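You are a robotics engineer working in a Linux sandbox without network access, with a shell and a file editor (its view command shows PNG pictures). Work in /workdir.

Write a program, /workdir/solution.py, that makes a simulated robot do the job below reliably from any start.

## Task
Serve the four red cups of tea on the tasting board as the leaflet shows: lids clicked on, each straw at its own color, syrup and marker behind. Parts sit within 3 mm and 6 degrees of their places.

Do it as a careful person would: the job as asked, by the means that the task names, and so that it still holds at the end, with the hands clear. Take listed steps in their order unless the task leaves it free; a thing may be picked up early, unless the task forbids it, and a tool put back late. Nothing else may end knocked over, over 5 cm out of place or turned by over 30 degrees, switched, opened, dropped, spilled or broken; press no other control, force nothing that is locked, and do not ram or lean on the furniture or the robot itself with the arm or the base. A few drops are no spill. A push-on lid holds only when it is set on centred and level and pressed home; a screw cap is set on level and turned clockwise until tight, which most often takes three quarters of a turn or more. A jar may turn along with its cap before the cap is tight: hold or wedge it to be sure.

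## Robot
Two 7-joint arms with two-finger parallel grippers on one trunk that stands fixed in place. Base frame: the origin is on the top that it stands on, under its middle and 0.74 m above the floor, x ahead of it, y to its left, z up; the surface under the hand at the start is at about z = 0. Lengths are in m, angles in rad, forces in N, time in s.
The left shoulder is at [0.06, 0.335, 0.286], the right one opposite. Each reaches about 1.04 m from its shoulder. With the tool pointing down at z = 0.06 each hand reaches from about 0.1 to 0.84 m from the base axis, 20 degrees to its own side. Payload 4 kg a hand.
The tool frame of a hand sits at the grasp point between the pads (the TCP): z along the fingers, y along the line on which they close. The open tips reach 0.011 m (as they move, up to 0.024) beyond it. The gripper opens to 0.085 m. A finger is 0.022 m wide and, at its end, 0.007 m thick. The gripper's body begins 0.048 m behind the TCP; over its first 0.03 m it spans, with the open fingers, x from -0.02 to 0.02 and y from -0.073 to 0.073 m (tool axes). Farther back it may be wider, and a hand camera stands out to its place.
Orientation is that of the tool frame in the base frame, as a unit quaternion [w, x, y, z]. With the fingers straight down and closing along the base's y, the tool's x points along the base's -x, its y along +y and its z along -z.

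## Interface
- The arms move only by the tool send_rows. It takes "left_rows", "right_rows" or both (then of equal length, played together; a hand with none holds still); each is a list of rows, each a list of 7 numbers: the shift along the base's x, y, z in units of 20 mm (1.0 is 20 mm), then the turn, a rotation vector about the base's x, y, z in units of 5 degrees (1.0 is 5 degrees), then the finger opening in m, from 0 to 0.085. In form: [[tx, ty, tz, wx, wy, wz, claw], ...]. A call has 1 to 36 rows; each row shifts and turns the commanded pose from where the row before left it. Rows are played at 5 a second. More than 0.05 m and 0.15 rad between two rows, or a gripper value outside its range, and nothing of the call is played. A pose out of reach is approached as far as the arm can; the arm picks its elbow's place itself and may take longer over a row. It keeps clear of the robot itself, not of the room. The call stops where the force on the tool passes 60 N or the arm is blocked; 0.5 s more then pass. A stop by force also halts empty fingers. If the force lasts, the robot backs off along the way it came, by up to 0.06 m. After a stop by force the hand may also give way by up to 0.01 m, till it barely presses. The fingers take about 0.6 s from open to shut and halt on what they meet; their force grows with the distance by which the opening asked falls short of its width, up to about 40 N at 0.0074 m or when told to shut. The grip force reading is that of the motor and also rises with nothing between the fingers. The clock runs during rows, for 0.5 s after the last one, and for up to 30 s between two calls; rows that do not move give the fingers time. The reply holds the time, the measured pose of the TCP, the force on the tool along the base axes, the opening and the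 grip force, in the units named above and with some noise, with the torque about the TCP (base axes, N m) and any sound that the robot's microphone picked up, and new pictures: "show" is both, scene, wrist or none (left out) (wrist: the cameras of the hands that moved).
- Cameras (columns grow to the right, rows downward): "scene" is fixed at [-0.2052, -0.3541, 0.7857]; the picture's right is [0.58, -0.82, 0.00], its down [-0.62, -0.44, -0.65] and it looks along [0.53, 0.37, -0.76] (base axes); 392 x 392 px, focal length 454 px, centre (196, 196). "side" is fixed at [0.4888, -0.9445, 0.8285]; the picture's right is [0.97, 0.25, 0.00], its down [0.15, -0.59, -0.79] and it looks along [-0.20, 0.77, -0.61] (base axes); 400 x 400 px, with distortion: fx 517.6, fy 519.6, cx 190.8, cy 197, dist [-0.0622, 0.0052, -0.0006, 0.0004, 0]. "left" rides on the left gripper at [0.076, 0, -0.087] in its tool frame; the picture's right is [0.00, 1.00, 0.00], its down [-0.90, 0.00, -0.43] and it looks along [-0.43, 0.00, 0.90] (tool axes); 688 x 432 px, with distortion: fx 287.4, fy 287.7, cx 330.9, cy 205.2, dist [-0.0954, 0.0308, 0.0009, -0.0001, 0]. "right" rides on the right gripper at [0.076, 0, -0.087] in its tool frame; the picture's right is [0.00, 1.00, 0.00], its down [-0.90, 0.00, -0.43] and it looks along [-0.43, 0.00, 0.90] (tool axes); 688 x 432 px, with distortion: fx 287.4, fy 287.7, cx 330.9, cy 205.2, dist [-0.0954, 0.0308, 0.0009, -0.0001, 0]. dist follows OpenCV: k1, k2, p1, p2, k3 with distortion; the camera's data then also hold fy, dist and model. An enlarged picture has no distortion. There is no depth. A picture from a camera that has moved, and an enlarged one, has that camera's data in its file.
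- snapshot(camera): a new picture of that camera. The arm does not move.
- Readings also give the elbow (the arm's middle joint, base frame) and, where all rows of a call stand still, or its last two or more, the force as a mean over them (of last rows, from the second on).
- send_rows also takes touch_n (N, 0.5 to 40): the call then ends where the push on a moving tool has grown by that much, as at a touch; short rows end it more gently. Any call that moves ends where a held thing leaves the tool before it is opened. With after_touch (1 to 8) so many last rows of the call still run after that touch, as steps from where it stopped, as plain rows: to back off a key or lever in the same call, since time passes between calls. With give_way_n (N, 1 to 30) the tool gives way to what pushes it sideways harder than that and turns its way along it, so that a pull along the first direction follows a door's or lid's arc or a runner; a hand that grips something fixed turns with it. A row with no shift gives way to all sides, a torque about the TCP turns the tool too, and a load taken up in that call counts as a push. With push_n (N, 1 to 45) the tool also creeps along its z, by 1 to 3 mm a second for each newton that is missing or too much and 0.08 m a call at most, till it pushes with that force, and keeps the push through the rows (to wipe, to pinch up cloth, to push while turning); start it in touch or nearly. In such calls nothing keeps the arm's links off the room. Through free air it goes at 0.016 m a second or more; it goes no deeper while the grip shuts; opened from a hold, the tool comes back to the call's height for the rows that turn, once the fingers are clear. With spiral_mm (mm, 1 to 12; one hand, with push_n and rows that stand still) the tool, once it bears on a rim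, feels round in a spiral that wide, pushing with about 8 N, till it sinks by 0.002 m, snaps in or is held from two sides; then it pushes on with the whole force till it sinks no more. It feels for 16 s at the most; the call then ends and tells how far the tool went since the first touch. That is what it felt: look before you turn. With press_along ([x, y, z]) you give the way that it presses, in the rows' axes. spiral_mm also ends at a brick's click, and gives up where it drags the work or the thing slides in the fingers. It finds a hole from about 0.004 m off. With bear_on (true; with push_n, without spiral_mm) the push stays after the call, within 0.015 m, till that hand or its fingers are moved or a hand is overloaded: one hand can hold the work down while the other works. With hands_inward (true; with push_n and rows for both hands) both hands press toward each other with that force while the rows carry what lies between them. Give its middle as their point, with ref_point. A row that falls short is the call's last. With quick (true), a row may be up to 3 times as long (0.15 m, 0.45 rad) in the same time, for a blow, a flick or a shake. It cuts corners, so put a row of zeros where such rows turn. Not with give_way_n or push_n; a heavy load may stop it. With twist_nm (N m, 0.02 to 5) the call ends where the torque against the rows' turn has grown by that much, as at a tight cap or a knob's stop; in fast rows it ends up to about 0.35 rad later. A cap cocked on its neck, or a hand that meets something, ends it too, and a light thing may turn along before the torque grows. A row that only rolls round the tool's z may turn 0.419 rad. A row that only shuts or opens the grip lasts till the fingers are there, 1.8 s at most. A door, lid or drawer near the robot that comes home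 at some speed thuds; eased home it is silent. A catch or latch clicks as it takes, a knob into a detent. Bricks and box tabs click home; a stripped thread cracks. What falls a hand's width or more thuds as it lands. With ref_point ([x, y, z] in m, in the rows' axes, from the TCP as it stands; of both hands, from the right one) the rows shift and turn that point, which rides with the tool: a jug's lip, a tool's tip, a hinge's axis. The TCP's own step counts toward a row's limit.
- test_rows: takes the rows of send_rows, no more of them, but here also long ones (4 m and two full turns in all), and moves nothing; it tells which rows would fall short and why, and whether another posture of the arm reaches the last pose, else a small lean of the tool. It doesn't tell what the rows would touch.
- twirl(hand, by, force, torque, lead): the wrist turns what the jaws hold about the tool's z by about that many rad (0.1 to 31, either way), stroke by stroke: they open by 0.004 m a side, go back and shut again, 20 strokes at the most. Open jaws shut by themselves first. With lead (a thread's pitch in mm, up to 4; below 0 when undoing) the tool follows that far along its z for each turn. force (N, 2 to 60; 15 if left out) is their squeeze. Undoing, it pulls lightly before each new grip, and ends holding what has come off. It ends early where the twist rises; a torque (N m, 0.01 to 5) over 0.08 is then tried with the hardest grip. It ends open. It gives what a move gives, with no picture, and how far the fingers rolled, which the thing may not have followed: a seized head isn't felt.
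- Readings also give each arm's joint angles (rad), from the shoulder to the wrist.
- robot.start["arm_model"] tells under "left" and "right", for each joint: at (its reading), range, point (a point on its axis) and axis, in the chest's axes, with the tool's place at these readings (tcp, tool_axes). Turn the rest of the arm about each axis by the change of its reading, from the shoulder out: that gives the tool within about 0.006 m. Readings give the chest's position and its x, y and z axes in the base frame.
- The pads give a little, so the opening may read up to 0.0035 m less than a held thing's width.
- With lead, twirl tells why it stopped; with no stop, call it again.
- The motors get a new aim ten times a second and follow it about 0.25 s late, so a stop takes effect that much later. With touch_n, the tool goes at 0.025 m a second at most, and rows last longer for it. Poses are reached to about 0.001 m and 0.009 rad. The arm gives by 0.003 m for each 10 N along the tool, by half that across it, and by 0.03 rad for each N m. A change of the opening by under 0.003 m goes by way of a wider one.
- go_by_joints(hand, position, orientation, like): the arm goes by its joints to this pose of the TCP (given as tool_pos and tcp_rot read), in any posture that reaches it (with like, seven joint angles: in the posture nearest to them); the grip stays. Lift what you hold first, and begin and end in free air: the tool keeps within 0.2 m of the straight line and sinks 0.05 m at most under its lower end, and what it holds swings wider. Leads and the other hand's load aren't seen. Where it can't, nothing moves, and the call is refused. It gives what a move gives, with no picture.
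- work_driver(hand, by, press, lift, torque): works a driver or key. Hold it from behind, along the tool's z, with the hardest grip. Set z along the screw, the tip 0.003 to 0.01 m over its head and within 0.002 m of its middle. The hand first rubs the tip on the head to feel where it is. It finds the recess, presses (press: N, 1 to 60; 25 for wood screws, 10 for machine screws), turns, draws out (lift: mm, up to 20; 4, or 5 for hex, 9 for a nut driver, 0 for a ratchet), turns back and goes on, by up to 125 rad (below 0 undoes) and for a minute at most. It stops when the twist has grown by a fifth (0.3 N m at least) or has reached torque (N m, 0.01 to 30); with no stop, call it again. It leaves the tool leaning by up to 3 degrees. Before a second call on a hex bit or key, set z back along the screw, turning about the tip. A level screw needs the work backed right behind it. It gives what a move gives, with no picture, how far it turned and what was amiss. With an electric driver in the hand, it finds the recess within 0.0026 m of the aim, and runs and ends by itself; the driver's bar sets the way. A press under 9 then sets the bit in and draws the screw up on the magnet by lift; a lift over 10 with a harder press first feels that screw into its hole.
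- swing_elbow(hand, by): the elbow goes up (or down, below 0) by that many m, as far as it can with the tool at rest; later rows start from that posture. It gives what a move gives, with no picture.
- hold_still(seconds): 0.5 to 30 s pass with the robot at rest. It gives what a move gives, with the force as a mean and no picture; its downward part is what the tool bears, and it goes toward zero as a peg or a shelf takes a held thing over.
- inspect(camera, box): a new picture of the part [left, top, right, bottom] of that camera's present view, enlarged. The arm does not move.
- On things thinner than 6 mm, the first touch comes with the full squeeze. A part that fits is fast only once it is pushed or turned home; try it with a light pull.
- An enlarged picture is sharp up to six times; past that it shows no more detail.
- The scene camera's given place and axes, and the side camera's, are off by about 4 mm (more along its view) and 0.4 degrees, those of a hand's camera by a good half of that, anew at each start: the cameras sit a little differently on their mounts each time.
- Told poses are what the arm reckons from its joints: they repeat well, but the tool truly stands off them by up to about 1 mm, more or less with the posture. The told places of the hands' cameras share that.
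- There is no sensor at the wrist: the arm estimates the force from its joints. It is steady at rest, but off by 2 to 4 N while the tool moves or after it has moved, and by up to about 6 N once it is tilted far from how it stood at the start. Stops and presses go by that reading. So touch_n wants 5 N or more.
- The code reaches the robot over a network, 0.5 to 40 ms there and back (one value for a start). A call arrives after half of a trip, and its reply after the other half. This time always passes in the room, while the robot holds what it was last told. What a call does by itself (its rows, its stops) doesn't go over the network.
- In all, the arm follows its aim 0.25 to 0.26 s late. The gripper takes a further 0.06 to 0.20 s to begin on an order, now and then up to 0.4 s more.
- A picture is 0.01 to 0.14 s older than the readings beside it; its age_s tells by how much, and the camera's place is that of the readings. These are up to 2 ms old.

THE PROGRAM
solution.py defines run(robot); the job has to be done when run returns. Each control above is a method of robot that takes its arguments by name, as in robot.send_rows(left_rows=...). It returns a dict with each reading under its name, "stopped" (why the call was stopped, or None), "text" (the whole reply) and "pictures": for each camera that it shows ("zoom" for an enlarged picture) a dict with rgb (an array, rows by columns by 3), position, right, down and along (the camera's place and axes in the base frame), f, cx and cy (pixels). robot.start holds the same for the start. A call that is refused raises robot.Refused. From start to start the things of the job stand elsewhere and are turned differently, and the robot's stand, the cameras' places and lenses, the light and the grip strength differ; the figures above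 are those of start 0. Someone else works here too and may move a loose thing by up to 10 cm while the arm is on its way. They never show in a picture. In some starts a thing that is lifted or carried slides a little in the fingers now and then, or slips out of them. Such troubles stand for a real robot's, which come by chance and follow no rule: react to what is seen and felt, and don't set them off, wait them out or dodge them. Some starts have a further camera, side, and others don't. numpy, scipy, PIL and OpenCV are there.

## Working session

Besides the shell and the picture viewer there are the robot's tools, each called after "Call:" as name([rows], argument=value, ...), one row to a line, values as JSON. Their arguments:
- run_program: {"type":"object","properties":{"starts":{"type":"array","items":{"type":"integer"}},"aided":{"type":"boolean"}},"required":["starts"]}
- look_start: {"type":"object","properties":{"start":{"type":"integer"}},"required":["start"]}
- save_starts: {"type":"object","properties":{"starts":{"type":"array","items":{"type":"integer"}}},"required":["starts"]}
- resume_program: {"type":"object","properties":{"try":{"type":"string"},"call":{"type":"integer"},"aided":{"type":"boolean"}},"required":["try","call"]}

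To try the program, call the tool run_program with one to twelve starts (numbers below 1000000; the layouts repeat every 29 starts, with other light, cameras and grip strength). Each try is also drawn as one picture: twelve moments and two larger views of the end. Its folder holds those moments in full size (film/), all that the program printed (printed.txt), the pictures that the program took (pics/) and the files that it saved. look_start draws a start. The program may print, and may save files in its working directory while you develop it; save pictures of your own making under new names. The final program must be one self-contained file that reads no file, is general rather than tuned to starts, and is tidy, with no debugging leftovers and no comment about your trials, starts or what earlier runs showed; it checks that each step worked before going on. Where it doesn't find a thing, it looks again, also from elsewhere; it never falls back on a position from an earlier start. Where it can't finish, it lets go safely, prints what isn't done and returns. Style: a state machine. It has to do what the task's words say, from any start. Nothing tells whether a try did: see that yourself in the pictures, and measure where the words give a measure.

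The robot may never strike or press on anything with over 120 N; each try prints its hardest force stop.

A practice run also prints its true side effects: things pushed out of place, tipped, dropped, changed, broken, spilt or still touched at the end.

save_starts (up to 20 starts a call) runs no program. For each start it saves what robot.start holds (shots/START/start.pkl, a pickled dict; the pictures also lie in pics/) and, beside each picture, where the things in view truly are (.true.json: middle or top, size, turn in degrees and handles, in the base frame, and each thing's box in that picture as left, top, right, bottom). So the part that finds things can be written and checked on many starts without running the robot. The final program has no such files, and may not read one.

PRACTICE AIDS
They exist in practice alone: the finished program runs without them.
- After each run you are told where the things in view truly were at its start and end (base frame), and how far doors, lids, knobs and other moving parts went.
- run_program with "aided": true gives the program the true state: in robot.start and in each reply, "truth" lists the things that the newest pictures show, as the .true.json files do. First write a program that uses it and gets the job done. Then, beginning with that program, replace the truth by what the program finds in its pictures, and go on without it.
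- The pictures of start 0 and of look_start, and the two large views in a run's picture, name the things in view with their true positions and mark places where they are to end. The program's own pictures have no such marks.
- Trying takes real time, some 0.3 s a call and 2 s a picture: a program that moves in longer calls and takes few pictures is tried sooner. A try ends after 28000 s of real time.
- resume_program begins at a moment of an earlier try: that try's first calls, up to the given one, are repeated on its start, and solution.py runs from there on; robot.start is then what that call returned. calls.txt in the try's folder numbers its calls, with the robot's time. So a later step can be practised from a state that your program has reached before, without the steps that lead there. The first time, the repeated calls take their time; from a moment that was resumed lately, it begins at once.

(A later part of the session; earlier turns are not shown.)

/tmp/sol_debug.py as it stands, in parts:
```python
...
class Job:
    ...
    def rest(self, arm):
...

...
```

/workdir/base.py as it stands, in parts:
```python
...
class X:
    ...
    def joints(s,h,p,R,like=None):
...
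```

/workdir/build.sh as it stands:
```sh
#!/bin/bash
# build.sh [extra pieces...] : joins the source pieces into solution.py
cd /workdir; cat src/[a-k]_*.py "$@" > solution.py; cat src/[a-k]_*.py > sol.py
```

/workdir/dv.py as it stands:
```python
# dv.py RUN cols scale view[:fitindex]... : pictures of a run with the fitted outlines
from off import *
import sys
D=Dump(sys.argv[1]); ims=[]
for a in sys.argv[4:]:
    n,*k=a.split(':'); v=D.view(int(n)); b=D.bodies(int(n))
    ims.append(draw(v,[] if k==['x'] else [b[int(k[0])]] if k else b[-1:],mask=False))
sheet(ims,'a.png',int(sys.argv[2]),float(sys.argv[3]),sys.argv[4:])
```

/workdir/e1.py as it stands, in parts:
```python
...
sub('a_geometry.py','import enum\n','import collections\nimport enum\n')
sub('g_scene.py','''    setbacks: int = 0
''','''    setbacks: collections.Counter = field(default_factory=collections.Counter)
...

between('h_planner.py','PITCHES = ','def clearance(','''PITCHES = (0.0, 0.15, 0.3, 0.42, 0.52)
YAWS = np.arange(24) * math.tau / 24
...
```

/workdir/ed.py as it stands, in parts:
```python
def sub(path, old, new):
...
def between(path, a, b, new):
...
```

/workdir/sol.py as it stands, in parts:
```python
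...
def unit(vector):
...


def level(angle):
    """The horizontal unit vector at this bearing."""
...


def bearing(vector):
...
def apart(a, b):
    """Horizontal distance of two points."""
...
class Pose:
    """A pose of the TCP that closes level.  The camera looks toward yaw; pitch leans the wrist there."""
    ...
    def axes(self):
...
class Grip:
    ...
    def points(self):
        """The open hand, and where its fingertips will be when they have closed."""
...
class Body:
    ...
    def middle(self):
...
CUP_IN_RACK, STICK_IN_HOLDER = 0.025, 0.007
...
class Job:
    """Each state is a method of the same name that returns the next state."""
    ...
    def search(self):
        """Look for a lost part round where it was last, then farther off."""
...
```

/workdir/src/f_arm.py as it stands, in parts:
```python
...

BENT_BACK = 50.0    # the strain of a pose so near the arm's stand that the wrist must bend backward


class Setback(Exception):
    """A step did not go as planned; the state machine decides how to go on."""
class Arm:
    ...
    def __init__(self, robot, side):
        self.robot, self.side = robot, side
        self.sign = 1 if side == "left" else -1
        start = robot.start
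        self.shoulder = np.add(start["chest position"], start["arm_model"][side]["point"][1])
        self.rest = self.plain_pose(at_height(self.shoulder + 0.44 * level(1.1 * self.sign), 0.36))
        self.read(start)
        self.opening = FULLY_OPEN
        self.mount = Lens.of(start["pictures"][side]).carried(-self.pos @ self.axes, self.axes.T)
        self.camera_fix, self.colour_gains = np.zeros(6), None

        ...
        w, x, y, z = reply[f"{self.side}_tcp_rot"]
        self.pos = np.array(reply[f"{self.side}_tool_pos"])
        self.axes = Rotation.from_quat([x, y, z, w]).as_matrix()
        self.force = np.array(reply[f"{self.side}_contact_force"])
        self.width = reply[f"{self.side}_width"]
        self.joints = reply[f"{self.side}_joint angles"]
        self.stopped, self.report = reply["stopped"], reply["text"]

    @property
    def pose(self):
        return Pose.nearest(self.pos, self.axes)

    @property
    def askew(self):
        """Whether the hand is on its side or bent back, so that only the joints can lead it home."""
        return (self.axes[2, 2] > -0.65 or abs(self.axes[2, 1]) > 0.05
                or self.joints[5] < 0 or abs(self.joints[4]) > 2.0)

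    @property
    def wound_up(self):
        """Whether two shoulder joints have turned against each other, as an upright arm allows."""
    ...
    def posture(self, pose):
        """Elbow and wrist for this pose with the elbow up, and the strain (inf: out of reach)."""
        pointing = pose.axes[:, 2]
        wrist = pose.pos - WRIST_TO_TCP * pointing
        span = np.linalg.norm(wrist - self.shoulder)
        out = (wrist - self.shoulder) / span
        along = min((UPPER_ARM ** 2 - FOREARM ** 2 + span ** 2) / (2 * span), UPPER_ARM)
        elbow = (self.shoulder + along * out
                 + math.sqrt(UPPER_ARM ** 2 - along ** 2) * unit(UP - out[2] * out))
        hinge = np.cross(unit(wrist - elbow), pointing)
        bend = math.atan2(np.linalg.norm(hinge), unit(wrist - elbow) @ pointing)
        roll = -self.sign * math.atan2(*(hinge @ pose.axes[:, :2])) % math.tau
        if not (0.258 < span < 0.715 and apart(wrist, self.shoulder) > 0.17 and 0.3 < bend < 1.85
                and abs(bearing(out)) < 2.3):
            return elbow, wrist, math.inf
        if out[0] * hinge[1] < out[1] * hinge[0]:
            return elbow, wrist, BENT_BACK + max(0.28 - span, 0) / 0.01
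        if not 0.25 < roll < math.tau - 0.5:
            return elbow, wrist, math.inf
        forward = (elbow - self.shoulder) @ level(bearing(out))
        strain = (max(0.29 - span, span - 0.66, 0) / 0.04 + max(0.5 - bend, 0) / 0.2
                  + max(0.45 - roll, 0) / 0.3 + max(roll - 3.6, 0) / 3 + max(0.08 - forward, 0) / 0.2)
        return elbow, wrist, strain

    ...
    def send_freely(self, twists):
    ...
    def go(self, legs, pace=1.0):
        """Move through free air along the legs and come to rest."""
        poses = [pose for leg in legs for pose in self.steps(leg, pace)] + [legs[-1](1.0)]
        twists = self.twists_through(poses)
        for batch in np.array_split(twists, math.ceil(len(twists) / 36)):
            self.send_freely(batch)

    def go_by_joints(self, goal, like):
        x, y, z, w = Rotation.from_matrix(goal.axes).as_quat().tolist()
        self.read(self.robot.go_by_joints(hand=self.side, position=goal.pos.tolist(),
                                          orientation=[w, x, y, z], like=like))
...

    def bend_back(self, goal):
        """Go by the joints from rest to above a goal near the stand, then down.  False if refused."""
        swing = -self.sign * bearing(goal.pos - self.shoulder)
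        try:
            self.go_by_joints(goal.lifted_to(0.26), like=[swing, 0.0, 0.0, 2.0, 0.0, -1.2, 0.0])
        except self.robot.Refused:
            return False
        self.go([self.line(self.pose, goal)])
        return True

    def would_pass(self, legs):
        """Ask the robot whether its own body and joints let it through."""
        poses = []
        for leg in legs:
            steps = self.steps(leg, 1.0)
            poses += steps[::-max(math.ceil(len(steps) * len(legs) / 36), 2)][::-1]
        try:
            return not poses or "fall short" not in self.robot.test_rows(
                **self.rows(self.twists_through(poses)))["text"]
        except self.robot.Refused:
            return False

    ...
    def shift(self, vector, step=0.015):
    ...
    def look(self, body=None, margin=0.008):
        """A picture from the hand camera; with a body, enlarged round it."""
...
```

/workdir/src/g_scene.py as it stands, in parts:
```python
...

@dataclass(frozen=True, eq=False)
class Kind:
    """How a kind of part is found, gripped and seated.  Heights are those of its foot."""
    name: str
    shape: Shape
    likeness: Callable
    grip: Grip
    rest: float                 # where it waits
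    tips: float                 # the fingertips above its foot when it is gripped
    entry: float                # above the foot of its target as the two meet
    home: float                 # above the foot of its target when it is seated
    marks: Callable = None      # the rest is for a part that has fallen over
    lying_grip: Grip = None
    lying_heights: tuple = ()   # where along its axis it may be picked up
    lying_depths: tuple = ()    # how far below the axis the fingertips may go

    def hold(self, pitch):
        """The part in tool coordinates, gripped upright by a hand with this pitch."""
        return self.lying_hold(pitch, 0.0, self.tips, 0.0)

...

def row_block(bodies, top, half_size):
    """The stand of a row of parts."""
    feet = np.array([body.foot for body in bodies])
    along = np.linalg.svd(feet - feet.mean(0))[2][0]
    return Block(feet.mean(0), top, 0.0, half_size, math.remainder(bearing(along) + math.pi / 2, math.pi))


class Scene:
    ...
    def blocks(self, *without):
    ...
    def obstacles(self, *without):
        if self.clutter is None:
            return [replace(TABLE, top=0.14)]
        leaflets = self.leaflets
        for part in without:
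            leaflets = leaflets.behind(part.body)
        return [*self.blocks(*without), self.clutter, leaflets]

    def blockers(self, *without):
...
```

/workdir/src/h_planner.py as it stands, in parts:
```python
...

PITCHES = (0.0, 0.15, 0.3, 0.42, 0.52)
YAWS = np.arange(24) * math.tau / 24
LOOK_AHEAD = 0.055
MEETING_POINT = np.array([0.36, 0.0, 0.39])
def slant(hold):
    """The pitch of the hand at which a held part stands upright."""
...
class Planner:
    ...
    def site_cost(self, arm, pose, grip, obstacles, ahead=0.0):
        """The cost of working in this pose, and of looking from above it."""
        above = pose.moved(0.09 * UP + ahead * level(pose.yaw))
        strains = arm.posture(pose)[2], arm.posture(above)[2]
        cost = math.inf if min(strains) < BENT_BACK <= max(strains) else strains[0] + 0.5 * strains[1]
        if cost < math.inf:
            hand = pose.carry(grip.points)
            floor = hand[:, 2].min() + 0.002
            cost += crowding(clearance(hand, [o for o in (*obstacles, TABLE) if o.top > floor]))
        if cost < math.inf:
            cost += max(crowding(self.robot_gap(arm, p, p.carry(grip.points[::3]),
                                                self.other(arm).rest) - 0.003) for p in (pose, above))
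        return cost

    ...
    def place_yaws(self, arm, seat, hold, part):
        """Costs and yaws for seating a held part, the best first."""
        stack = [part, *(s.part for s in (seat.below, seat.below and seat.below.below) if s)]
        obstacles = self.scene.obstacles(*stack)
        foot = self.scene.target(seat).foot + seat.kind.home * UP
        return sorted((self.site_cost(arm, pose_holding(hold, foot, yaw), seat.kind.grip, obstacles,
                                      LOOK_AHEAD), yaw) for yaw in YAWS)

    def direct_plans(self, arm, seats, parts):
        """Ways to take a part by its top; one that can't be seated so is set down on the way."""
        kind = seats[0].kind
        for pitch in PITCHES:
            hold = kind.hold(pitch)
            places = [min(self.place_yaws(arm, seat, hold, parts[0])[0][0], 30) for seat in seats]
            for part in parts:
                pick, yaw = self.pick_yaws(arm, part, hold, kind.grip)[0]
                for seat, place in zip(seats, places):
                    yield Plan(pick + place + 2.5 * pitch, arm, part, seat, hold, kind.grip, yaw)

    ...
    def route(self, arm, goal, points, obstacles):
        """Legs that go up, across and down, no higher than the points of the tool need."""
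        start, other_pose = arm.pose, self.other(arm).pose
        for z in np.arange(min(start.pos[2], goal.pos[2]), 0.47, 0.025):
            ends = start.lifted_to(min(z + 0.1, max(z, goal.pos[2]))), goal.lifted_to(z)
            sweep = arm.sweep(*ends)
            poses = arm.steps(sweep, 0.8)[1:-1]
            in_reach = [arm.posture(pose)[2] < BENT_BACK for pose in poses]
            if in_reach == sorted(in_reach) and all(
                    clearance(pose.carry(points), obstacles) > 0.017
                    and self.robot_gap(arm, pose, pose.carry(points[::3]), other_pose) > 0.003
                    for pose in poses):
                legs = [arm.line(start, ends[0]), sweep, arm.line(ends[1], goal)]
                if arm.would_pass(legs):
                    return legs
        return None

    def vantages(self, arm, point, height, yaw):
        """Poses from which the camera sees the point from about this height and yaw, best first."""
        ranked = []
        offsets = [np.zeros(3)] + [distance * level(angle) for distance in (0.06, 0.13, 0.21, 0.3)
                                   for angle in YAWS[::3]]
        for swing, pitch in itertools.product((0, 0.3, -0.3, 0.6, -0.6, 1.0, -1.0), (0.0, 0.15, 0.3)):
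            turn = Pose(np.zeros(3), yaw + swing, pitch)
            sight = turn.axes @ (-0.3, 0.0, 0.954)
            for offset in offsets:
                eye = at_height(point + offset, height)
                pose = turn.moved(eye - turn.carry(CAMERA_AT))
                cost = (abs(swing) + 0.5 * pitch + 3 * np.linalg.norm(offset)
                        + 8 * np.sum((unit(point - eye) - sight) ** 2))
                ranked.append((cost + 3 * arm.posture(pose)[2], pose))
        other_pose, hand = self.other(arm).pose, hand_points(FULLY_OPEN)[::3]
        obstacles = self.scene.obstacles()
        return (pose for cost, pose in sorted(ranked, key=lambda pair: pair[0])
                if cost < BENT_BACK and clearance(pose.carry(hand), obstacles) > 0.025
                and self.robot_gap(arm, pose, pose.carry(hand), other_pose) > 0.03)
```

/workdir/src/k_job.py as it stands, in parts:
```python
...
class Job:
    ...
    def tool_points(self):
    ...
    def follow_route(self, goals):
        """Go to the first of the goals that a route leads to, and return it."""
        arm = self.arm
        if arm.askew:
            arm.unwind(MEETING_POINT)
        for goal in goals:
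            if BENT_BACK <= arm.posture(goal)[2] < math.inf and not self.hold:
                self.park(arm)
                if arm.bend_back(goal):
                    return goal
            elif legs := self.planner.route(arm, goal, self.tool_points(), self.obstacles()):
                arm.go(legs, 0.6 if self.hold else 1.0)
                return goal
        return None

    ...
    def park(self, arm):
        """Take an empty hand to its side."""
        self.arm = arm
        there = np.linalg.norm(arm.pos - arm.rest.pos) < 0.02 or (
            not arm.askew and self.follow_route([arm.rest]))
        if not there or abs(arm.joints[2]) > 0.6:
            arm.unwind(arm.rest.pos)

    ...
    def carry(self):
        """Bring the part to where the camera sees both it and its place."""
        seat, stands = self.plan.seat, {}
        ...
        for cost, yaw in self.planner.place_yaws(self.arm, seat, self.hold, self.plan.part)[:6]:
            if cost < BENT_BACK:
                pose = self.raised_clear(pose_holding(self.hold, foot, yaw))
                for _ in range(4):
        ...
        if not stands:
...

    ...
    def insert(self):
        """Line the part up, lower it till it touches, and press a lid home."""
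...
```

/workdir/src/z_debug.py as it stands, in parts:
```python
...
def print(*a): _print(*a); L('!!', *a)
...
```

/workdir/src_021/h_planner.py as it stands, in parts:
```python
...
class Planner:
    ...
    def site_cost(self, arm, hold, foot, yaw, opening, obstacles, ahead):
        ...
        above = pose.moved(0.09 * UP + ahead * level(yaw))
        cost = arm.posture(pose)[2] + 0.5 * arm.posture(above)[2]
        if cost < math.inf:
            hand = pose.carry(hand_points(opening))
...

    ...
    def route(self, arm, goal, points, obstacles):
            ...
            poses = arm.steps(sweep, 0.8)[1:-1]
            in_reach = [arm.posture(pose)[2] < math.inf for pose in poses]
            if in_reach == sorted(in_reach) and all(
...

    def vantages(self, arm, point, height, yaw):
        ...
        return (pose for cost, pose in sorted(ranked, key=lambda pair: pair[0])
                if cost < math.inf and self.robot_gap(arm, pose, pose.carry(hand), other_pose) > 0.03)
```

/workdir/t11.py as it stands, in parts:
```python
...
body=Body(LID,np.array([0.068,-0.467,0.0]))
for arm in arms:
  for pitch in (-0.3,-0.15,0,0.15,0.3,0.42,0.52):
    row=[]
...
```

View /workdir/a.png

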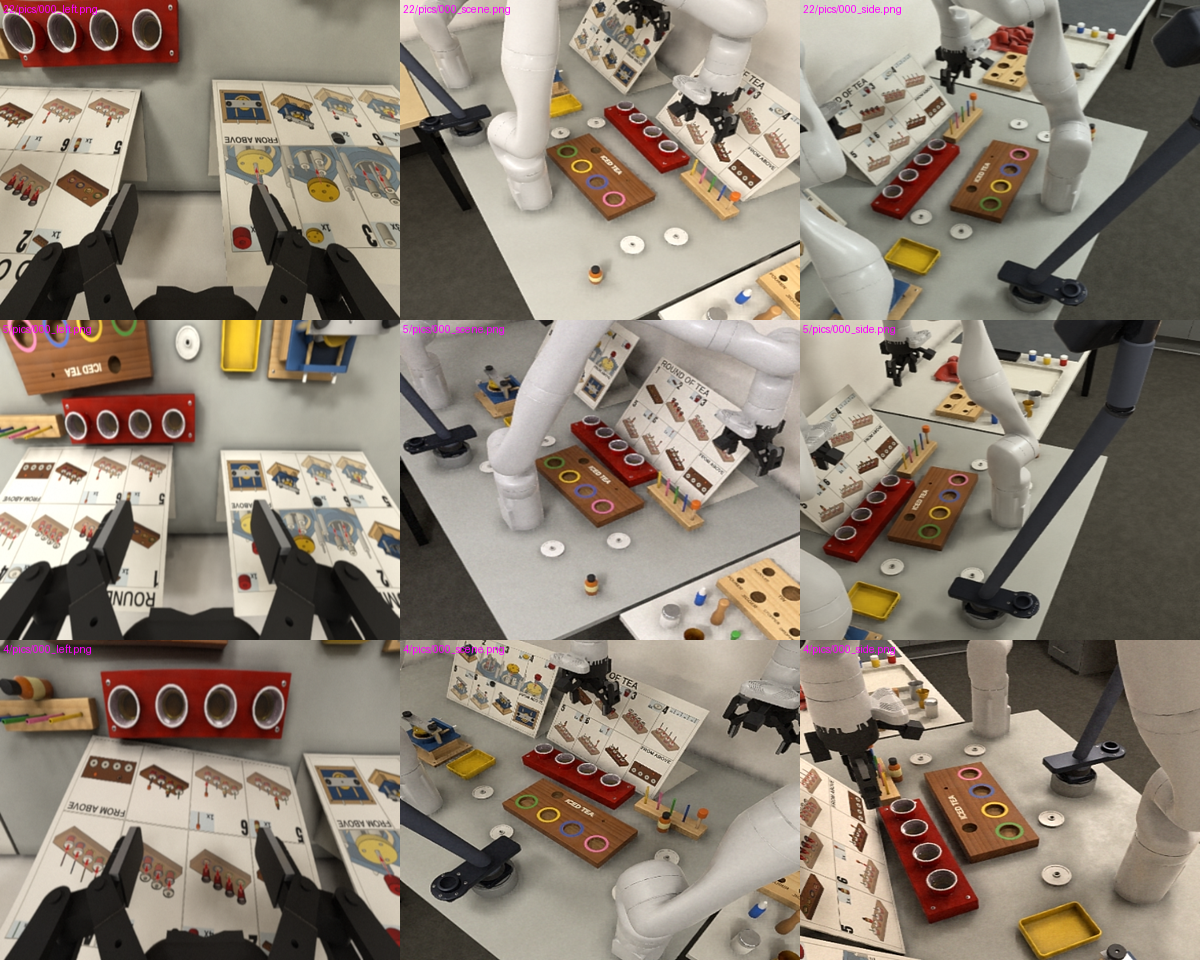

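```bash
cd /workdir && head -12 runs/025_start22/log.txt | tr -d ',' | cut -c1-200; cat > src/w_look.py <<'EOF'
def run(robot):
    job = Job(robot); ims = []
    for arm in job.arms:
        pose = Pose(np.array([0.38, 0.40 * arm.sign, 0.40]), -1.57 * arm.sign, 0.0)
        arm.go_by_joints(pose, like=[-0.2, 0.3, 0, 1.4, 0, 1.4, -1.5])
        ims.append(arm.look().rgb)
        pose = Pose(np.array([0.38, 0.48 * arm.sign, 0.50]), -1.57 * arm.sign, 0.9)
        arm.go_by_joints(pose, like=arm.joints)
        ims.append(arm.look().rgb)
    cv2.imwrite('look.png', np.vstack([np.hstack(ims[:2]), np.hstack(ims[2:])])[::-1, ::-1, ::-1].astype(np.uint8))
EOF
./build.sh src/w_look.py
```

```text
   0.0 SURVEY
   5.1    #2 l 22r [471.3 401.4 360.0] F [-1.6 -3.3 -0.4] w 0.0851 0.0 el 0.69 [-0.1 0.25 0.11 1.4 -0.03 1.49 2.45]  
  10.0    #3 l 22r [272.5 700.7 356.9] F [12.0 -49.8 -2.2] w 0.0851 0.0 el 0.69 [-0.63 0.25 0.52 1.44 -0.08 1.43 2.44]  
  16.0    #5 r 27r [412.5 -299.8 344.7] F [2.2 -2.9 -1.3] w 0.0851 0.0 el 0.71 [0.52 -0.01 0.41 1.76 0.04 1.25 -0.25]  
  21.9    #6 r 27r [327.1 -150.8 344.4] F [0.8 -2.1 -1.3] w 0.0851 0.0 el 0.7 [0.67 0.22 0.26 1.54 -0.17 1.66 2.74]  
  25.4    #9 r 12r [419.9 -489.6 342.0] F [1.6 -0.9 -2.0] w 0.0851 0.0 el 0.68 [0.03 0.34 0.73 1.42 -0.26 1.62 2.84]  
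  27.4    #12 r 7r [300.1 -417.9 204.9] F [0.7 -2.8 -2.3] w 0.0851 0.2 el 0.69   
  29.0    #15 r 5r [272.2 -436.8 204.0] F [-0.1 -0.7 -0.5] w 0.0851 0.0 el 0.7   
  31.6    #18 r 10r [165.1 -502.3 204.0] F [0.5 0.1 -0.1] w 0.0851 0.2 el 0.7 [-0.35 0.08 1.04 2.25 -0.26 1.13 2.69]  
  35.9    #21 r 12r [261.0 -726.8 360.4] F [2.0 -0.6 -0.1] w 0.0851 0.0 el 0.67 [-0.47 0.41 1.01 1.33 -0.35 1.58 2.67]  
  36.8    #22 r 2r [261.0 -726.9 360.4] F [1.6 -0.9 0.1] w 0.0851 0.0 el 0.67   
  40.2    #23 go_by_joints  [260.8 -726.7 359.9] el [0.111 -0.451 0.6861] [-1.13 0.32 -0.04 1.3 0.02 1.52 2.33] 
```

Call:
run_program(starts=[22], aided=true)

```text
start 22: the program ran to its end; ended at 22 s after 8 calls; force stops 0; side effects: none; picture: runs/026_start22/film.png
truly, at the start (base frame, m): tasting board middle [0.24, -0.332, 0.016], turned -85.0 degrees; sample cup middle [0.436, -0.133, 0.049], turned -86.0 degrees; reusable straw middle [0.445, -0.53, 0.055], turned -90.0 degrees; sample cup middle [0.435, -0.207, 0.049], turned -90.0 degrees; reusable straw middle [0.445, -0.458, 0.055], turned -90.0 degrees; sample cup middle [0.435, -0.282, 0.049], turned -90.0 degrees; reusable straw middle [0.445, -0.566, 0.055], turned -90.0 degrees; sample cup middle [0.435, -0.357, 0.049], turned -90.0 degrees; reusable straw middle [0.445, -0.494, 0.055], turned -90.0 degrees; syrup bottle middle [0.076, -0.63, 0.038], turned 72.0 degrees; order marker middle [0.445, -0.602, 0.057], turned -90.0 degrees; cup lid middle [0.194, -0.584, 0.007], turned -19.0 degrees; cup lid middle [0.234, -0.113, 0.007], turned -111.0 degrees; cup lid middle [0.295, -0.61, 0.007], turned -99.0 degrees; cup lid middle [0.35, -0.115, 0.007], turned -107.0 degrees; leaflet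 middle [0.612, -0.385, 0.133], turned -92.0 degrees
truly, at the end (base frame, m): tasting board middle [0.24, -0.332, 0.016], turned -85.0 degrees; sample cup middle [0.436, -0.133, 0.049], turned -86.0 degrees; reusable straw middle [0.445, -0.53, 0.055], turned -90.0 degrees; sample cup middle [0.435, -0.207, 0.049], turned -90.0 degrees; reusable straw middle [0.445, -0.458, 0.055], turned -90.0 degrees; sample cup middle [0.435, -0.282, 0.049], turned -90.0 degrees; reusable straw middle [0.445, -0.566, 0.055], turned -90.0 degrees; sample cup middle [0.435, -0.357, 0.049], turned -90.0 degrees; reusable straw middle [0.445, -0.494, 0.055], turned -90.0 degrees; syrup bottle middle [0.076, -0.63, 0.038], turned 72.0 degrees; order marker middle [0.445, -0.602, 0.057], turned -90.0 degrees; cup lid middle [0.194, -0.584, 0.007], turned -19.0 degrees; cup lid middle [0.234, -0.113, 0.007], turned -111.0 degrees; cup lid middle [0.295, -0.61, 0.007], turned -99.0 degrees; cup lid middle [0.35, -0.115, 0.007], turned -107.0 degrees
```

View /workdir/runs/026_start22/look.png

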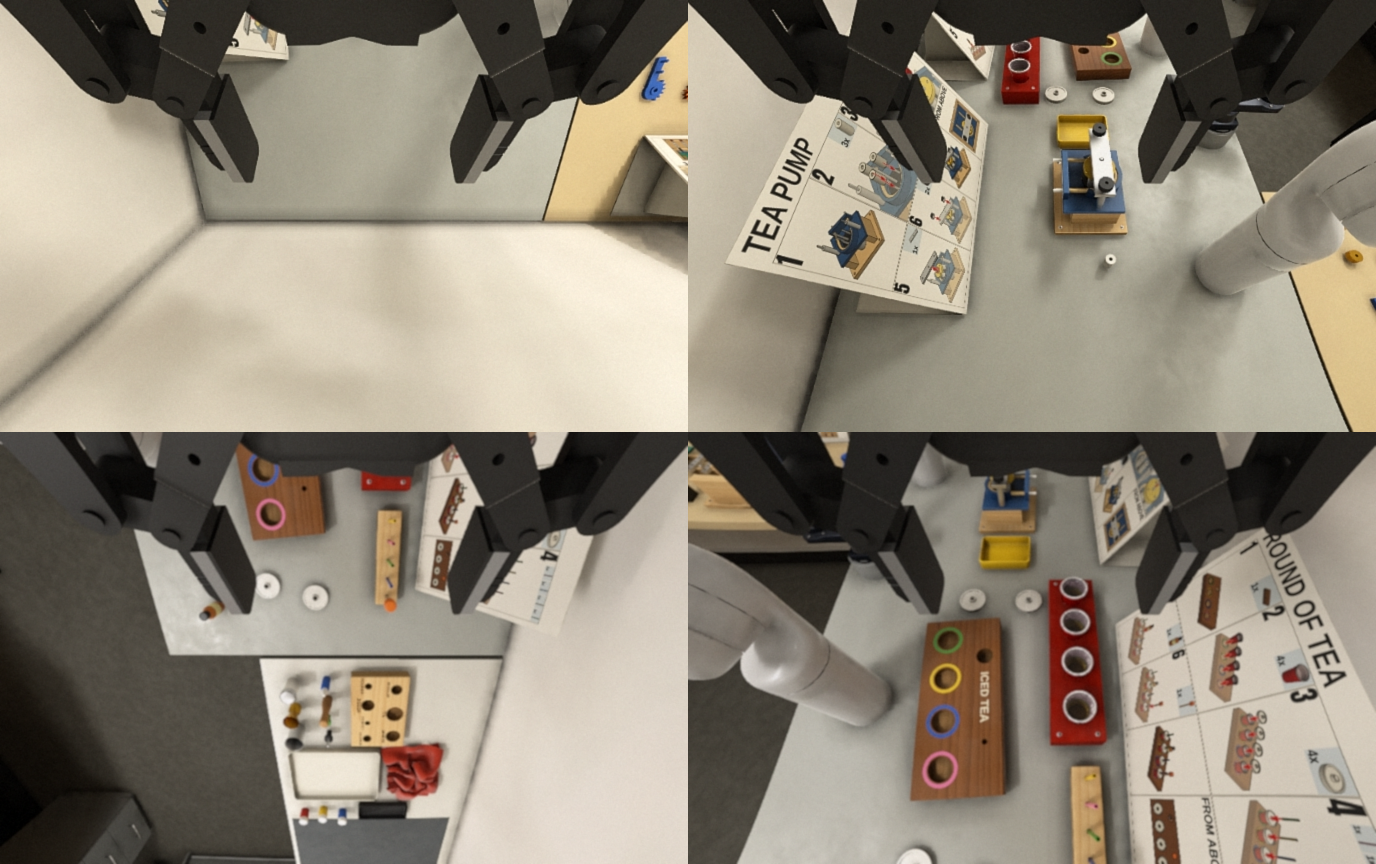

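```bash
cd /workdir && python3 - <<'EOF'
import glob,re
# lateral force at the parking spots, every logged run
for f in sorted(glob.glob('runs/02[0-5]*/log.txt')):
    m={'l':0,'r':0}
    for l in open(f):
        k=re.search(r'#\d+ ([lr]) \d+r \[([-\d.]+), ([-\d.]+), ([-\d.]+)\] F \[([-\d.]+), ([-\d.]+)',l)
        if k and float(k[4])>150: m[k[1]]=max(m[k[1]],abs(float(k[6])),abs(float(k[5])))
    print(f[5:-8],m,end='; ')
EOF
```

```text
020_start1 {'l': 2.6, 'r': 3.8}; 020_start10 {'l': 2.2, 'r': 2.3}; 020_start2 {'l': 2.9, 'r': 3.6}; 020_start4 {'l': 1.0, 'r': 2.5}; 020_start6 {'l': 3.2, 'r': 2.5}; 020_start7 {'l': 1.4, 'r': 2.4}; 020_start8 {'l': 2.4, 'r': 3.5}; 020_start9 {'l': 2.2, 'r': 4.4}; 021_start10 {'l': 2.9, 'r': 2.0}; 021_start11 {'l': 2.8, 'r': 4.3}; 021_start12 {'l': 2.6, 'r': 1.7}; 021_start13 {'l': 1.6, 'r': 2.7}; 021_start14 {'l': 3.7, 'r': 3.1}; 021_start15 {'l': 1.4, 'r': 3.1}; 021_start16 {'l': 2.6, 'r': 2.6}; 021_start17 {'l': 2.0, 'r': 2.7}; 021_start18 {'l': 2.7, 'r': 3.1}; 021_start19 {'l': 1.4, 'r': 3.5}; 022_start20 {'l': 3.6, 'r': 2.1}; 022_start21 {'l': 1.9, 'r': 3.5}; 022_start23 {'l': 3.1, 'r': 2.7}; 022_start24 {'l': 2.4, 'r': 3.0}; 023_start22 {'l': 50.7, 'r': 2.3}; 023_start25 {'l': 1.9, 'r': 2.2}; 023_start26 {'l': 3.9, 'r': 2.8}; 023_start27 {'l': 3.0, 'r': 2.5}; 024_start12 {'l': 3.2, 'r': 1.6}; 024_start4 {'l': 1.6, 'r': 1.4}; 024_start5 {'l': 2.6, 'r': 3.2}; 025_start22 {'l': 51.4, 'r': 2.9}; 025_start5 {'l': 4.0, 'r': 3.3}; 
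```

```bash
cd /workdir && python3 - <<'EOF'
import sys; sys.path.insert(0,'/workdir')
from ed import *
sub('f_arm.py','''BENT_BACK = 50.0    # the strain of a pose so near the arm's stand that the wrist must bend backward


''','')
between('f_arm.py','''        if not (0.258 < span < 0.715''','        forward = (elbow','''        if not (0.258 < span < 0.715 and apart(wrist, self.shoulder) > 0.17 and 0.3 < bend < 1.85
                and 0.25 < roll < math.tau - 0.5 and abs(bearing(out)) < 2.3
                and out[0] * hinge[1] > out[1] * hinge[0]):
            return elbow, wrist, math.inf
''')
between('f_arm.py','        """Whether the hand is on its side or','    @property\n    def wound_up','''        """Whether the hand is turned on its side, so that only the joints can lead it home."""
        return self.axes[2, 2] > -0.65 or abs(self.axes[2, 1]) > 0.05 or abs(self.joints[4]) > 2.0

''')
between('f_arm.py','    def bend_back(','    def would_pass','')
sub('f_arm.py','self.shoulder + 0.44 * level(1.1 * self.sign), 0.36','self.shoulder + 0.32 * level(self.sign), 0.36')
sub('f_arm.py','''            self.send_freely(batch)
''','''            self.send_freely(batch)
        if np.linalg.norm(self.force) > 20:
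            self.shift(0.04 * unit(self.force))
            raise Setback(f"the {self.side} arm brushed against something")
''')
sub('h_planner.py','''        strains = arm.posture(pose)[2], arm.posture(above)[2]
        cost = math.inf if min(strains) < BENT_BACK <= max(strains) else strains[0] + 0.5 * strains[1]
''','''        cost = arm.posture(pose)[2] + 0.5 * arm.posture(above)[2]
''')
sub('h_planner.py','arm.posture(pose)[2] < BENT_BACK for','arm.posture(pose)[2] < math.inf for')
sub('h_planner.py','if cost < BENT_BACK and','if cost < math.inf and')
sub('k_job.py','if cost < BENT_BACK:','if cost < math.inf:')
between('k_job.py','            if BENT_BACK <= arm','                arm.go(legs','''            if legs := self.planner.route(arm, goal, self.tool_points(), self.obstacles()):
''')
sub('k_job.py','arm.rest.pos) < 0.02 or','arm.rest.pos) < 0.07 or')
sub('h_planner.py','PITCHES = (0.0, 0.15, 0.3, 0.42, 0.52)\n','''PITCHES = (0.0, 0.15, 0.3, 0.42, 0.52)
BACKWARD_PITCHES = (-0.42, -0.55)   # these reach close to an arm's stand, but don't serve for seating
''')
sub('h_planner.py','''        """Costs and yaws for seating a held part, the best first."""
''','''        """Costs and yaws for seating a held part, the best first."""
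        if slant(hold) < -0.3:
            return [(math.inf, 0.0)]
''')
sub('h_planner.py','''        for pitch in PITCHES:
            hold = kind.hold(pitch)
''','''        for pitch in PITCHES + (BACKWARD_PITCHES if kind.stands_alone else ()):
            hold = kind.hold(pitch)
''')
sub('h_planner.py','''            places = [min(self.place_yaws(arm, seat, hold, parts[0])[0][0], 30) for seat in seats]
''','''            places = [min(self.place_yaws(arm, seat, hold, parts[0])[0][0],
                          30 if kind.stands_alone else 60) for seat in seats]
''')
sub('h_planner.py','pick + place + 2.5 * pitch, arm','pick + place + 2.5 * abs(pitch), arm')
sub('g_scene.py','''    def hold(self, pitch):''','''    @property
    def stands_alone(self):
        return self.rest != STICK_IN_HOLDER

    def hold(self, pitch):''')
sub('g_scene.py','''def row_block(''','''@dataclass
class Walls:
    """Walls may stand anywhere beyond these limits."""
    right: float
    left: float
    back: float
    top = math.inf

    def distance(self, points):
        return np.min([points[:, 1] - self.right, self.left - points[:, 1], self.back - points[:, 0]], 0)

    def could_touch(self, point, reach):
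        return self.distance(point[None])[0] < reach


def row_block(''')
sub('g_scene.py','''        return [*self.blocks(*without), self.clutter, leaflets]
''','''        sides = [part.body.middle[1] + margin for part in self.parts + self.lost
                 for margin in (-0.14, 0.14)]
        walls = Walls(min(-0.7, *sides), max(0.7, *sides), leaflets.front[0] + 0.22)
        return [*self.blocks(*without), self.clutter, leaflets, walls]
''')
EOF
./build.sh src/z_debug.py && python3 t11.py >/dev/null; sed -i 's/(-0.3,-0.15,0,0.15,0.3,0.42,0.52)/(-0.55,-0.42,-0.3)/' t11.py; python3 t11.py | grep right
```

```text
right -0.55 [(0.5, inf, 0.5, 30.0), (0.8, 0.4, 0.0, 42.0), (1.0, 0.1, 0.0, 50.0), (1.3, 0.0, 0.0, 60.0), (1.6, 0.0, 0.0, 71.0), (1.8, 0.0, 0.0, 63.0), (2.1, 0.0, 0.0, 57.0), (2.4, 0.2, 0.0, 49.0), (2.6, 0.6, 0.2, 36.0), (2.9, inf, 0.7, 22.0)]
right -0.42 [(0.8, inf, 0.7, 38.0), (1.0, inf, 0.4, 49.0), (1.3, 1.1, 0.2, 59.0), (1.6, 0.9, 0.1, 70.0), (1.8, 1.0, 0.1, 63.0), (2.1, inf, 0.3, 56.0), (2.4, inf, 0.5, 46.0)]
right -0.3 [(1.6, inf, 0.8, 59.0)]
```

Call:
run_program(starts=[5,22], aided=true)

```text
start 5: the program ran to its end; ended at 989 s after 596 calls; force stops 0; side effects: none; picture: runs/027_start5/film.png
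truly, at the start (base frame, m): tasting board middle [0.251, -0.293, 0.016], turned -85.0 degrees; sample cup middle [0.385, -0.082, 0.049], turned -90.0 degrees; reusable straw middle [0.395, -0.48, 0.055], turned -90.0 degrees; sample cup middle [0.385, -0.157, 0.049], turned -90.0 degrees; reusable straw middle [0.395, -0.408, 0.055], turned -90.0 degrees; sample cup middle [0.384, -0.231, 0.049], turned -94.0 degrees; reusable straw middle [0.395, -0.516, 0.055], turned -90.0 degrees; sample cup middle [0.385, -0.307, 0.049], turned -90.0 degrees; reusable straw middle [0.395, -0.444, 0.055], turned -90.0 degrees; syrup bottle middle [0.082, -0.625, 0.038], turned 169.0 degrees; order marker middle [0.395, -0.552, 0.057], turned -90.0 degrees; cup lid middle [0.068, -0.467, 0.007], turned -104.0 degrees; cup lid middle [0.067, -0.09, 0.007], turned -63.0 degrees; cup lid middle [0.213, -0.519, 0.007], turned -69.0 degrees; cup lid middle [0.254, -0.051, 0.007], turned -81.0 degrees; thumb knob middle [0.235, 0.169, 0.123], turned -90.0 degrees
truly, at the end (base frame, m): tasting board middle [0.251, -0.293, 0.016], turned -85.0 degrees; sample cup middle [0.217, -0.183, 0.043], turned -30.0 degrees; reusable straw middle [0.217, -0.183, 0.071], turned 0.0 degrees; sample cup middle [0.223, -0.259, 0.043], turned -154.0 degrees; reusable straw middle [0.224, -0.259, 0.071], turned 0.0 degrees; sample cup middle [0.23, -0.333, 0.043], turned -94.0 degrees; reusable straw middle [0.23, -0.333, 0.071], turned 120.0 degrees; sample cup middle [0.234, -0.408, 0.043], turned -90.0 degrees; reusable straw middle [0.234, -0.407, 0.071], turned -75.0 degrees; syrup bottle middle [0.077, -0.619, 0.038], turned 167.0 degrees; order marker middle [0.299, -0.364, 0.06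], turned 90.0 degrees; cup lid middle [0.23, -0.333, 0.068], turned 88.0 degrees; cup lid middle [0.223, -0.259, 0.068], turned 40.0 degrees; cup lid middle [0.234, -0.408, 0.068], turned -40.0 degrees; cup lid middle [0.217, -0.183, 0.068], turned -94.0 degrees; dropper bottle middle [0.26, -0.765, 0.038], turned -90.0 degrees
grasp: the right arm stopped: stopped in row 6 (right hand): the held thing left the tool; the commanded pose is now the measured one
a syrup bottle is nowhere to be seen
not done: the syrup bottle
searches 2
calls 596 views 134 clock 988.8 cpu 133 setbacks 1

start 22: the program ran to its end; ended at 540 s after 391 calls; force stops 0; side effects: none; picture: runs/027_start22/film.png
truly, at the start (base frame, m): tasting board middle [0.24, -0.332, 0.016], turned -85.0 degrees; sample cup middle [0.436, -0.133, 0.049], turned -86.0 degrees; reusable straw middle [0.445, -0.53, 0.055], turned -90.0 degrees; sample cup middle [0.435, -0.207, 0.049], turned -90.0 degrees; reusable straw middle [0.445, -0.458, 0.055], turned -90.0 degrees; sample cup middle [0.435, -0.282, 0.049], turned -90.0 degrees; reusable straw middle [0.445, -0.566, 0.055], turned -90.0 degrees; sample cup middle [0.435, -0.357, 0.049], turned -90.0 degrees; reusable straw middle [0.445, -0.494, 0.055], turned -90.0 degrees; syrup bottle middle [0.076, -0.63, 0.038], turned 72.0 degrees; order marker middle [0.445, -0.602, 0.057], turned -90.0 degrees; cup lid middle [0.194, -0.584, 0.007], turned -19.0 degrees; cup lid middle [0.234, -0.113, 0.007], turned -111.0 degrees; cup lid middle [0.295, -0.61, 0.007], turned -99.0 degrees; cup lid middle [0.35, -0.115, 0.007], turned -107.0 degrees; leaflet middle [0.612, -0.385, 0.133], turned -92.0 degrees
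truly, at the end (base frame, m): tasting board middle [0.24, -0.332, 0.016], turned -85.0 degrees; sample cup middle [0.207, -0.222, 0.043], turned -146.0 degrees; reusable straw middle [0.207, -0.222, 0.071], turned 0.0 degrees; sample cup middle [0.212, -0.298, 0.043], turned -89.0 degrees; reusable straw middle [0.212, -0.298, 0.071], turned 0.0 degrees; sample cup middle [0.218, -0.373, 0.043], turned -120.0 degrees; reusable straw middle [0.218, -0.373, 0.071], turned 120.0 degrees; sample cup middle [0.223, -0.446, 0.043], turned -105.0 degrees; reusable straw middle [0.224, -0.446, 0.071], turned -75.0 degrees; syrup bottle middle [0.276, -0.254, 0.052], turned -153.0 degrees; order marker middle [0.288, -0.404, 0.06], turned 75.0 degrees; cup lid middle [0.223, -0.446, 0.068], turned 26.0 degrees; cup lid middle [0.212, -0.298, 0.068], turned -112.0 degrees; cup lid middle [0.207, -0.222, 0.068], turned 20.0 degrees; cup lid middle [0.218, -0.373, 0.068], turned -31.0 degrees; powder shaker middle [0.225, -0.828, 0.033], turned -90.0 degrees
searches 0
calls 391 views 82 clock 540.4 cpu 36 setbacks 0
```

```bash
cd /workdir && grep -E "SEARCH|SET_DOWN|sight|RECOVER|!!|APPROACH the (lid|syrup)|colour|REVIEW" runs/027_start5/log.txt | tr -d ',' | cut -c1-190 | head -70
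```

```text
 177.2 APPROACH the lid at green left cost 0.1 yaw 1.31 slant 0.0 h 0.002 [252.2 -52.1 1.2] lean 0.0
 214.4 APPROACH the lid at yellow left cost 1.4 yaw 5.5 slant 0.42 h 0.007 [66.0 -89.6 -0.6] lean 0.0
 268.4 APPROACH the lid at pink right cost 2.8 yaw 4.45 slant 0.3 h 0.006 [211.9 -518.4 0.2] lean 0.0
 294.1 APPROACH the lid at blue right cost 31.6 yaw 2.09 slant -0.55 h 0.008 [69.2 -465.8 -0.3] lean 0.0
 309.1 SET_DOWN
 323.3 SEARCH
 352.4    sight 0.2 lid [46 47 48] 0.9 [98.0 -219.6 8.3] lean 169 true [99.0 -220.0 7.0] tilt 0 err [-1.0 0.4 1.3]
 352.4    sight 0.2 lid [46 47 48] 0.53 [105.1 -218.0 32.7] lean 1 true [99.0 -220.0 7.0] tilt 0 err [6.1 2.0 25.7]
 370.3    sight 0.05 lid [49 50 51] 0.78 [98.1 -219.7 5.6] lean 0 true [99.0 -220.0 7.0] tilt 0 err [-0.9 0.3 -1.4]
 370.3 APPROACH the lid at blue left cost 4.0 yaw 0.79 slant 0.52 h 0.008 [98.1 -219.7 -0.9] lean 0.0
 432.7    colour green {'blue': 0.0 'pink': 0.0 'green': 0.81 'yellow': 0.0}
 465.1    colour pink {'blue': 0.0 'pink': 0.12 'green': 0.0 'yellow': 0.0}
 494.9    colour yellow {'blue': 0.0 'pink': 0.0 'green': 0.0 'yellow': 0.93}
 529.0    colour blue {'blue': 1.0 'pink': 0.0 'green': 0.0 'yellow': 0.0}
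 564.6 APPROACH the syrup bottle right cost 0.8 yaw 3.93 slant 0.15 h 0.045 [80.1 -624.0 -1.0] lean 0.0
 579.7 !! grasp: the right arm stopped: stopped in row 6 (right hand): the held thing left the tool; the commanded pose is now the measured one
 579.7 RECOVER
 580.6 SEARCH
 600.2    sight 0.2 syrup bottle [79 80 81] 0.59 [150.1 -789.6 88.0] lean 35 true [77.0 -619.0 38.0] tilt 0 err [73.1 -170.6 50.0]
 600.2    sight 0.2 syrup bottle [79 80 81] 0.57 [157.0 -804.5 65.9] lean 36 true [77.0 -619.0 38.0] tilt 0 err [80.0 -185.5 27.9]
 600.2    sight 0.2 syrup bottle [79 80 81] 0.5 [160.2 -812.9 53.4] lean 32 true [77.0 -619.0 38.0] tilt 0 err [83.2 -193.9 15.4]
 621.6    sight 0.05 syrup bottle [82 83 84] 0.15 [167.9 -842.8 43.9] lean 167 true [77.0 -619.0 38.0] tilt 0 err [90.9 -223.8 5.9]
 637.7    sight 0.05 syrup bottle [85 86] 0.21 [167.1 -846.0 71.5] lean 35 true [77.0 -619.0 38.0] tilt 0 err [90.1 -227.0 33.5]
 656.4    sight 0.05 syrup bottle [87 88 89] 0.34 [172.4 -818.3 54.5] lean 29 true [77.0 -619.0 38.0] tilt 0 err [95.4 -199.3 16.5]
 678.9    sight 0.2 syrup bottle [90 91 92] 0.82 [76.2 -618.5 37.4] lean 0 true [77.0 -619.0 38.0] tilt 0 err [-0.8 0.5 -0.6]
 678.9    sight 0.2 syrup bottle [90 91 92] 0.25 [363.8 -801.4 17.2] lean 90 true [260.0 -765.0 38.0] tilt 0 err [103.8 -36.4 -20.8]
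 678.9    sight 0.2 syrup bottle [90 91 92] 0.19 [365.2 -761.6 14.7] lean 71 true [260.0 -765.0 38.0] tilt 0 err [105.2 3.4 -23.3]
 701.8    sight 0.05 syrup bottle [93 94 95] 0.2 [70.2 -623.0 21.5] lean 6 true [77.0 -619.0 38.0] tilt 0 err [-6.8 -4.0 -16.5]
 726.4    sight 0.05 syrup bottle [96 97 98] 0.16 [363.2 -800.8 17.6] lean 90 true [260.0 -765.0 38.0] tilt 0 err [103.2 -35.8 -20.4]
 746.6    sight 0.2 syrup bottle [99 100] 0.48 [76.7 -620.0 4.8] lean 178 true [77.0 -619.0 38.0] tilt 0 err [-0.3 -1.0 -33.2]
 746.6    sight 0.2 syrup bottle [99 100] 0.43 [79.2 -614.2 36.7] lean 13 true [77.0 -619.0 38.0] tilt 0 err [2.2 4.8 -1.3]
 768.5    sight 0.05 syrup bottle [101 102 103] 0.18 [79.7 -616.1 4.1] lean 12 true [77.0 -619.0 38.0] tilt 0 err [2.7 2.9 -33.9]
 789.1    sight 0.05 syrup bottle [104 105 106] 0.34 [81.0 -615.4 10.0] lean 172 true [77.0 -619.0 38.0] tilt 0 err [4.0 3.6 -28.0]
 808.8    sight 0.2 syrup bottle [107 108 109] 0.86 [77.2 -619.6 36.6] lean 1 true [77.0 -619.0 38.0] tilt 0 err [0.2 -0.6 -1.4]
 808.8    sight 0.2 syrup bottle [107 108 109] 0.86 [89.4 -619.5 25.2] lean 5 true [77.0 -619.0 38.0] tilt 0 err [12.4 -0.5 -12.8]
 808.8    sight 0.2 syrup bottle [107 108 109] 0.82 [101.5 -619.3 13.5] lean 8 true [77.0 -619.0 38.0] tilt 0 err [24.5 -0.3 -24.5]
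 832.3    sight 0.05 syrup bottle [110 111 112] 0.23 [81.2 -618.1 -4.0] lean 11 true [77.0 -619.0 38.0] tilt 0 err [4.2 0.9 -42.0]
 854.4    sight 0.05 syrup bottle [113 114 115] 0.31 [80.9 -616.8 4.5] lean 173 true [77.0 -619.0 38.0] tilt 0 err [3.9 2.2 -33.5]
 877.9    sight 0.05 syrup bottle [116 117 118] 0.26 [79.3 -617.9 14.2] lean 1 true [77.0 -619.0 38.0] tilt 0 err [2.3 1.1 -23.8]
 888.9    sight 0.2 syrup bottle [119] 0.6 [83.7 -617.4 18.3] lean 11 true [77.0 -619.0 38.0] tilt 0 err [6.7 1.6 -19.7]
 888.9    sight 0.2 syrup bottle [119] 0.54 [70.8 -619.4 34.9] lean 17 true [77.0 -619.0 38.0] tilt 0 err [-6.2 -0.4 -3.1]
 888.9    sight 0.2 syrup bottle [119] 0.0 [59.7 -621.6 71.6] lean 3 true [77.0 -619.0 38.0] tilt 0 err [-17.3 -2.6 33.6]
 904.3    sight 0.05 syrup bottle [120 121 122] 0.28 [79.8 -620.7 -10.1] lean 174 true [77.0 -619.0 38.0] tilt 0 err [2.8 -1.7 -48.1]
 924.9    sight 0.05 syrup bottle [123 124 125] 0.25 [81.7 -615.8 -0.9] lean 171 true [77.0 -619.0 38.0] tilt 0 err [4.7 3.2 -38.9]
 924.9 !! a syrup bottle is nowhere to be seen
 972.9 REVIEW
 982.5 !! not done: the syrup bottle
```

```bash
cd /workdir && python3 dv.py 027_start5 3 0.6 79:x 80:x 81:x 93 94 95 49 50 51
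```

```text
(no output)
```

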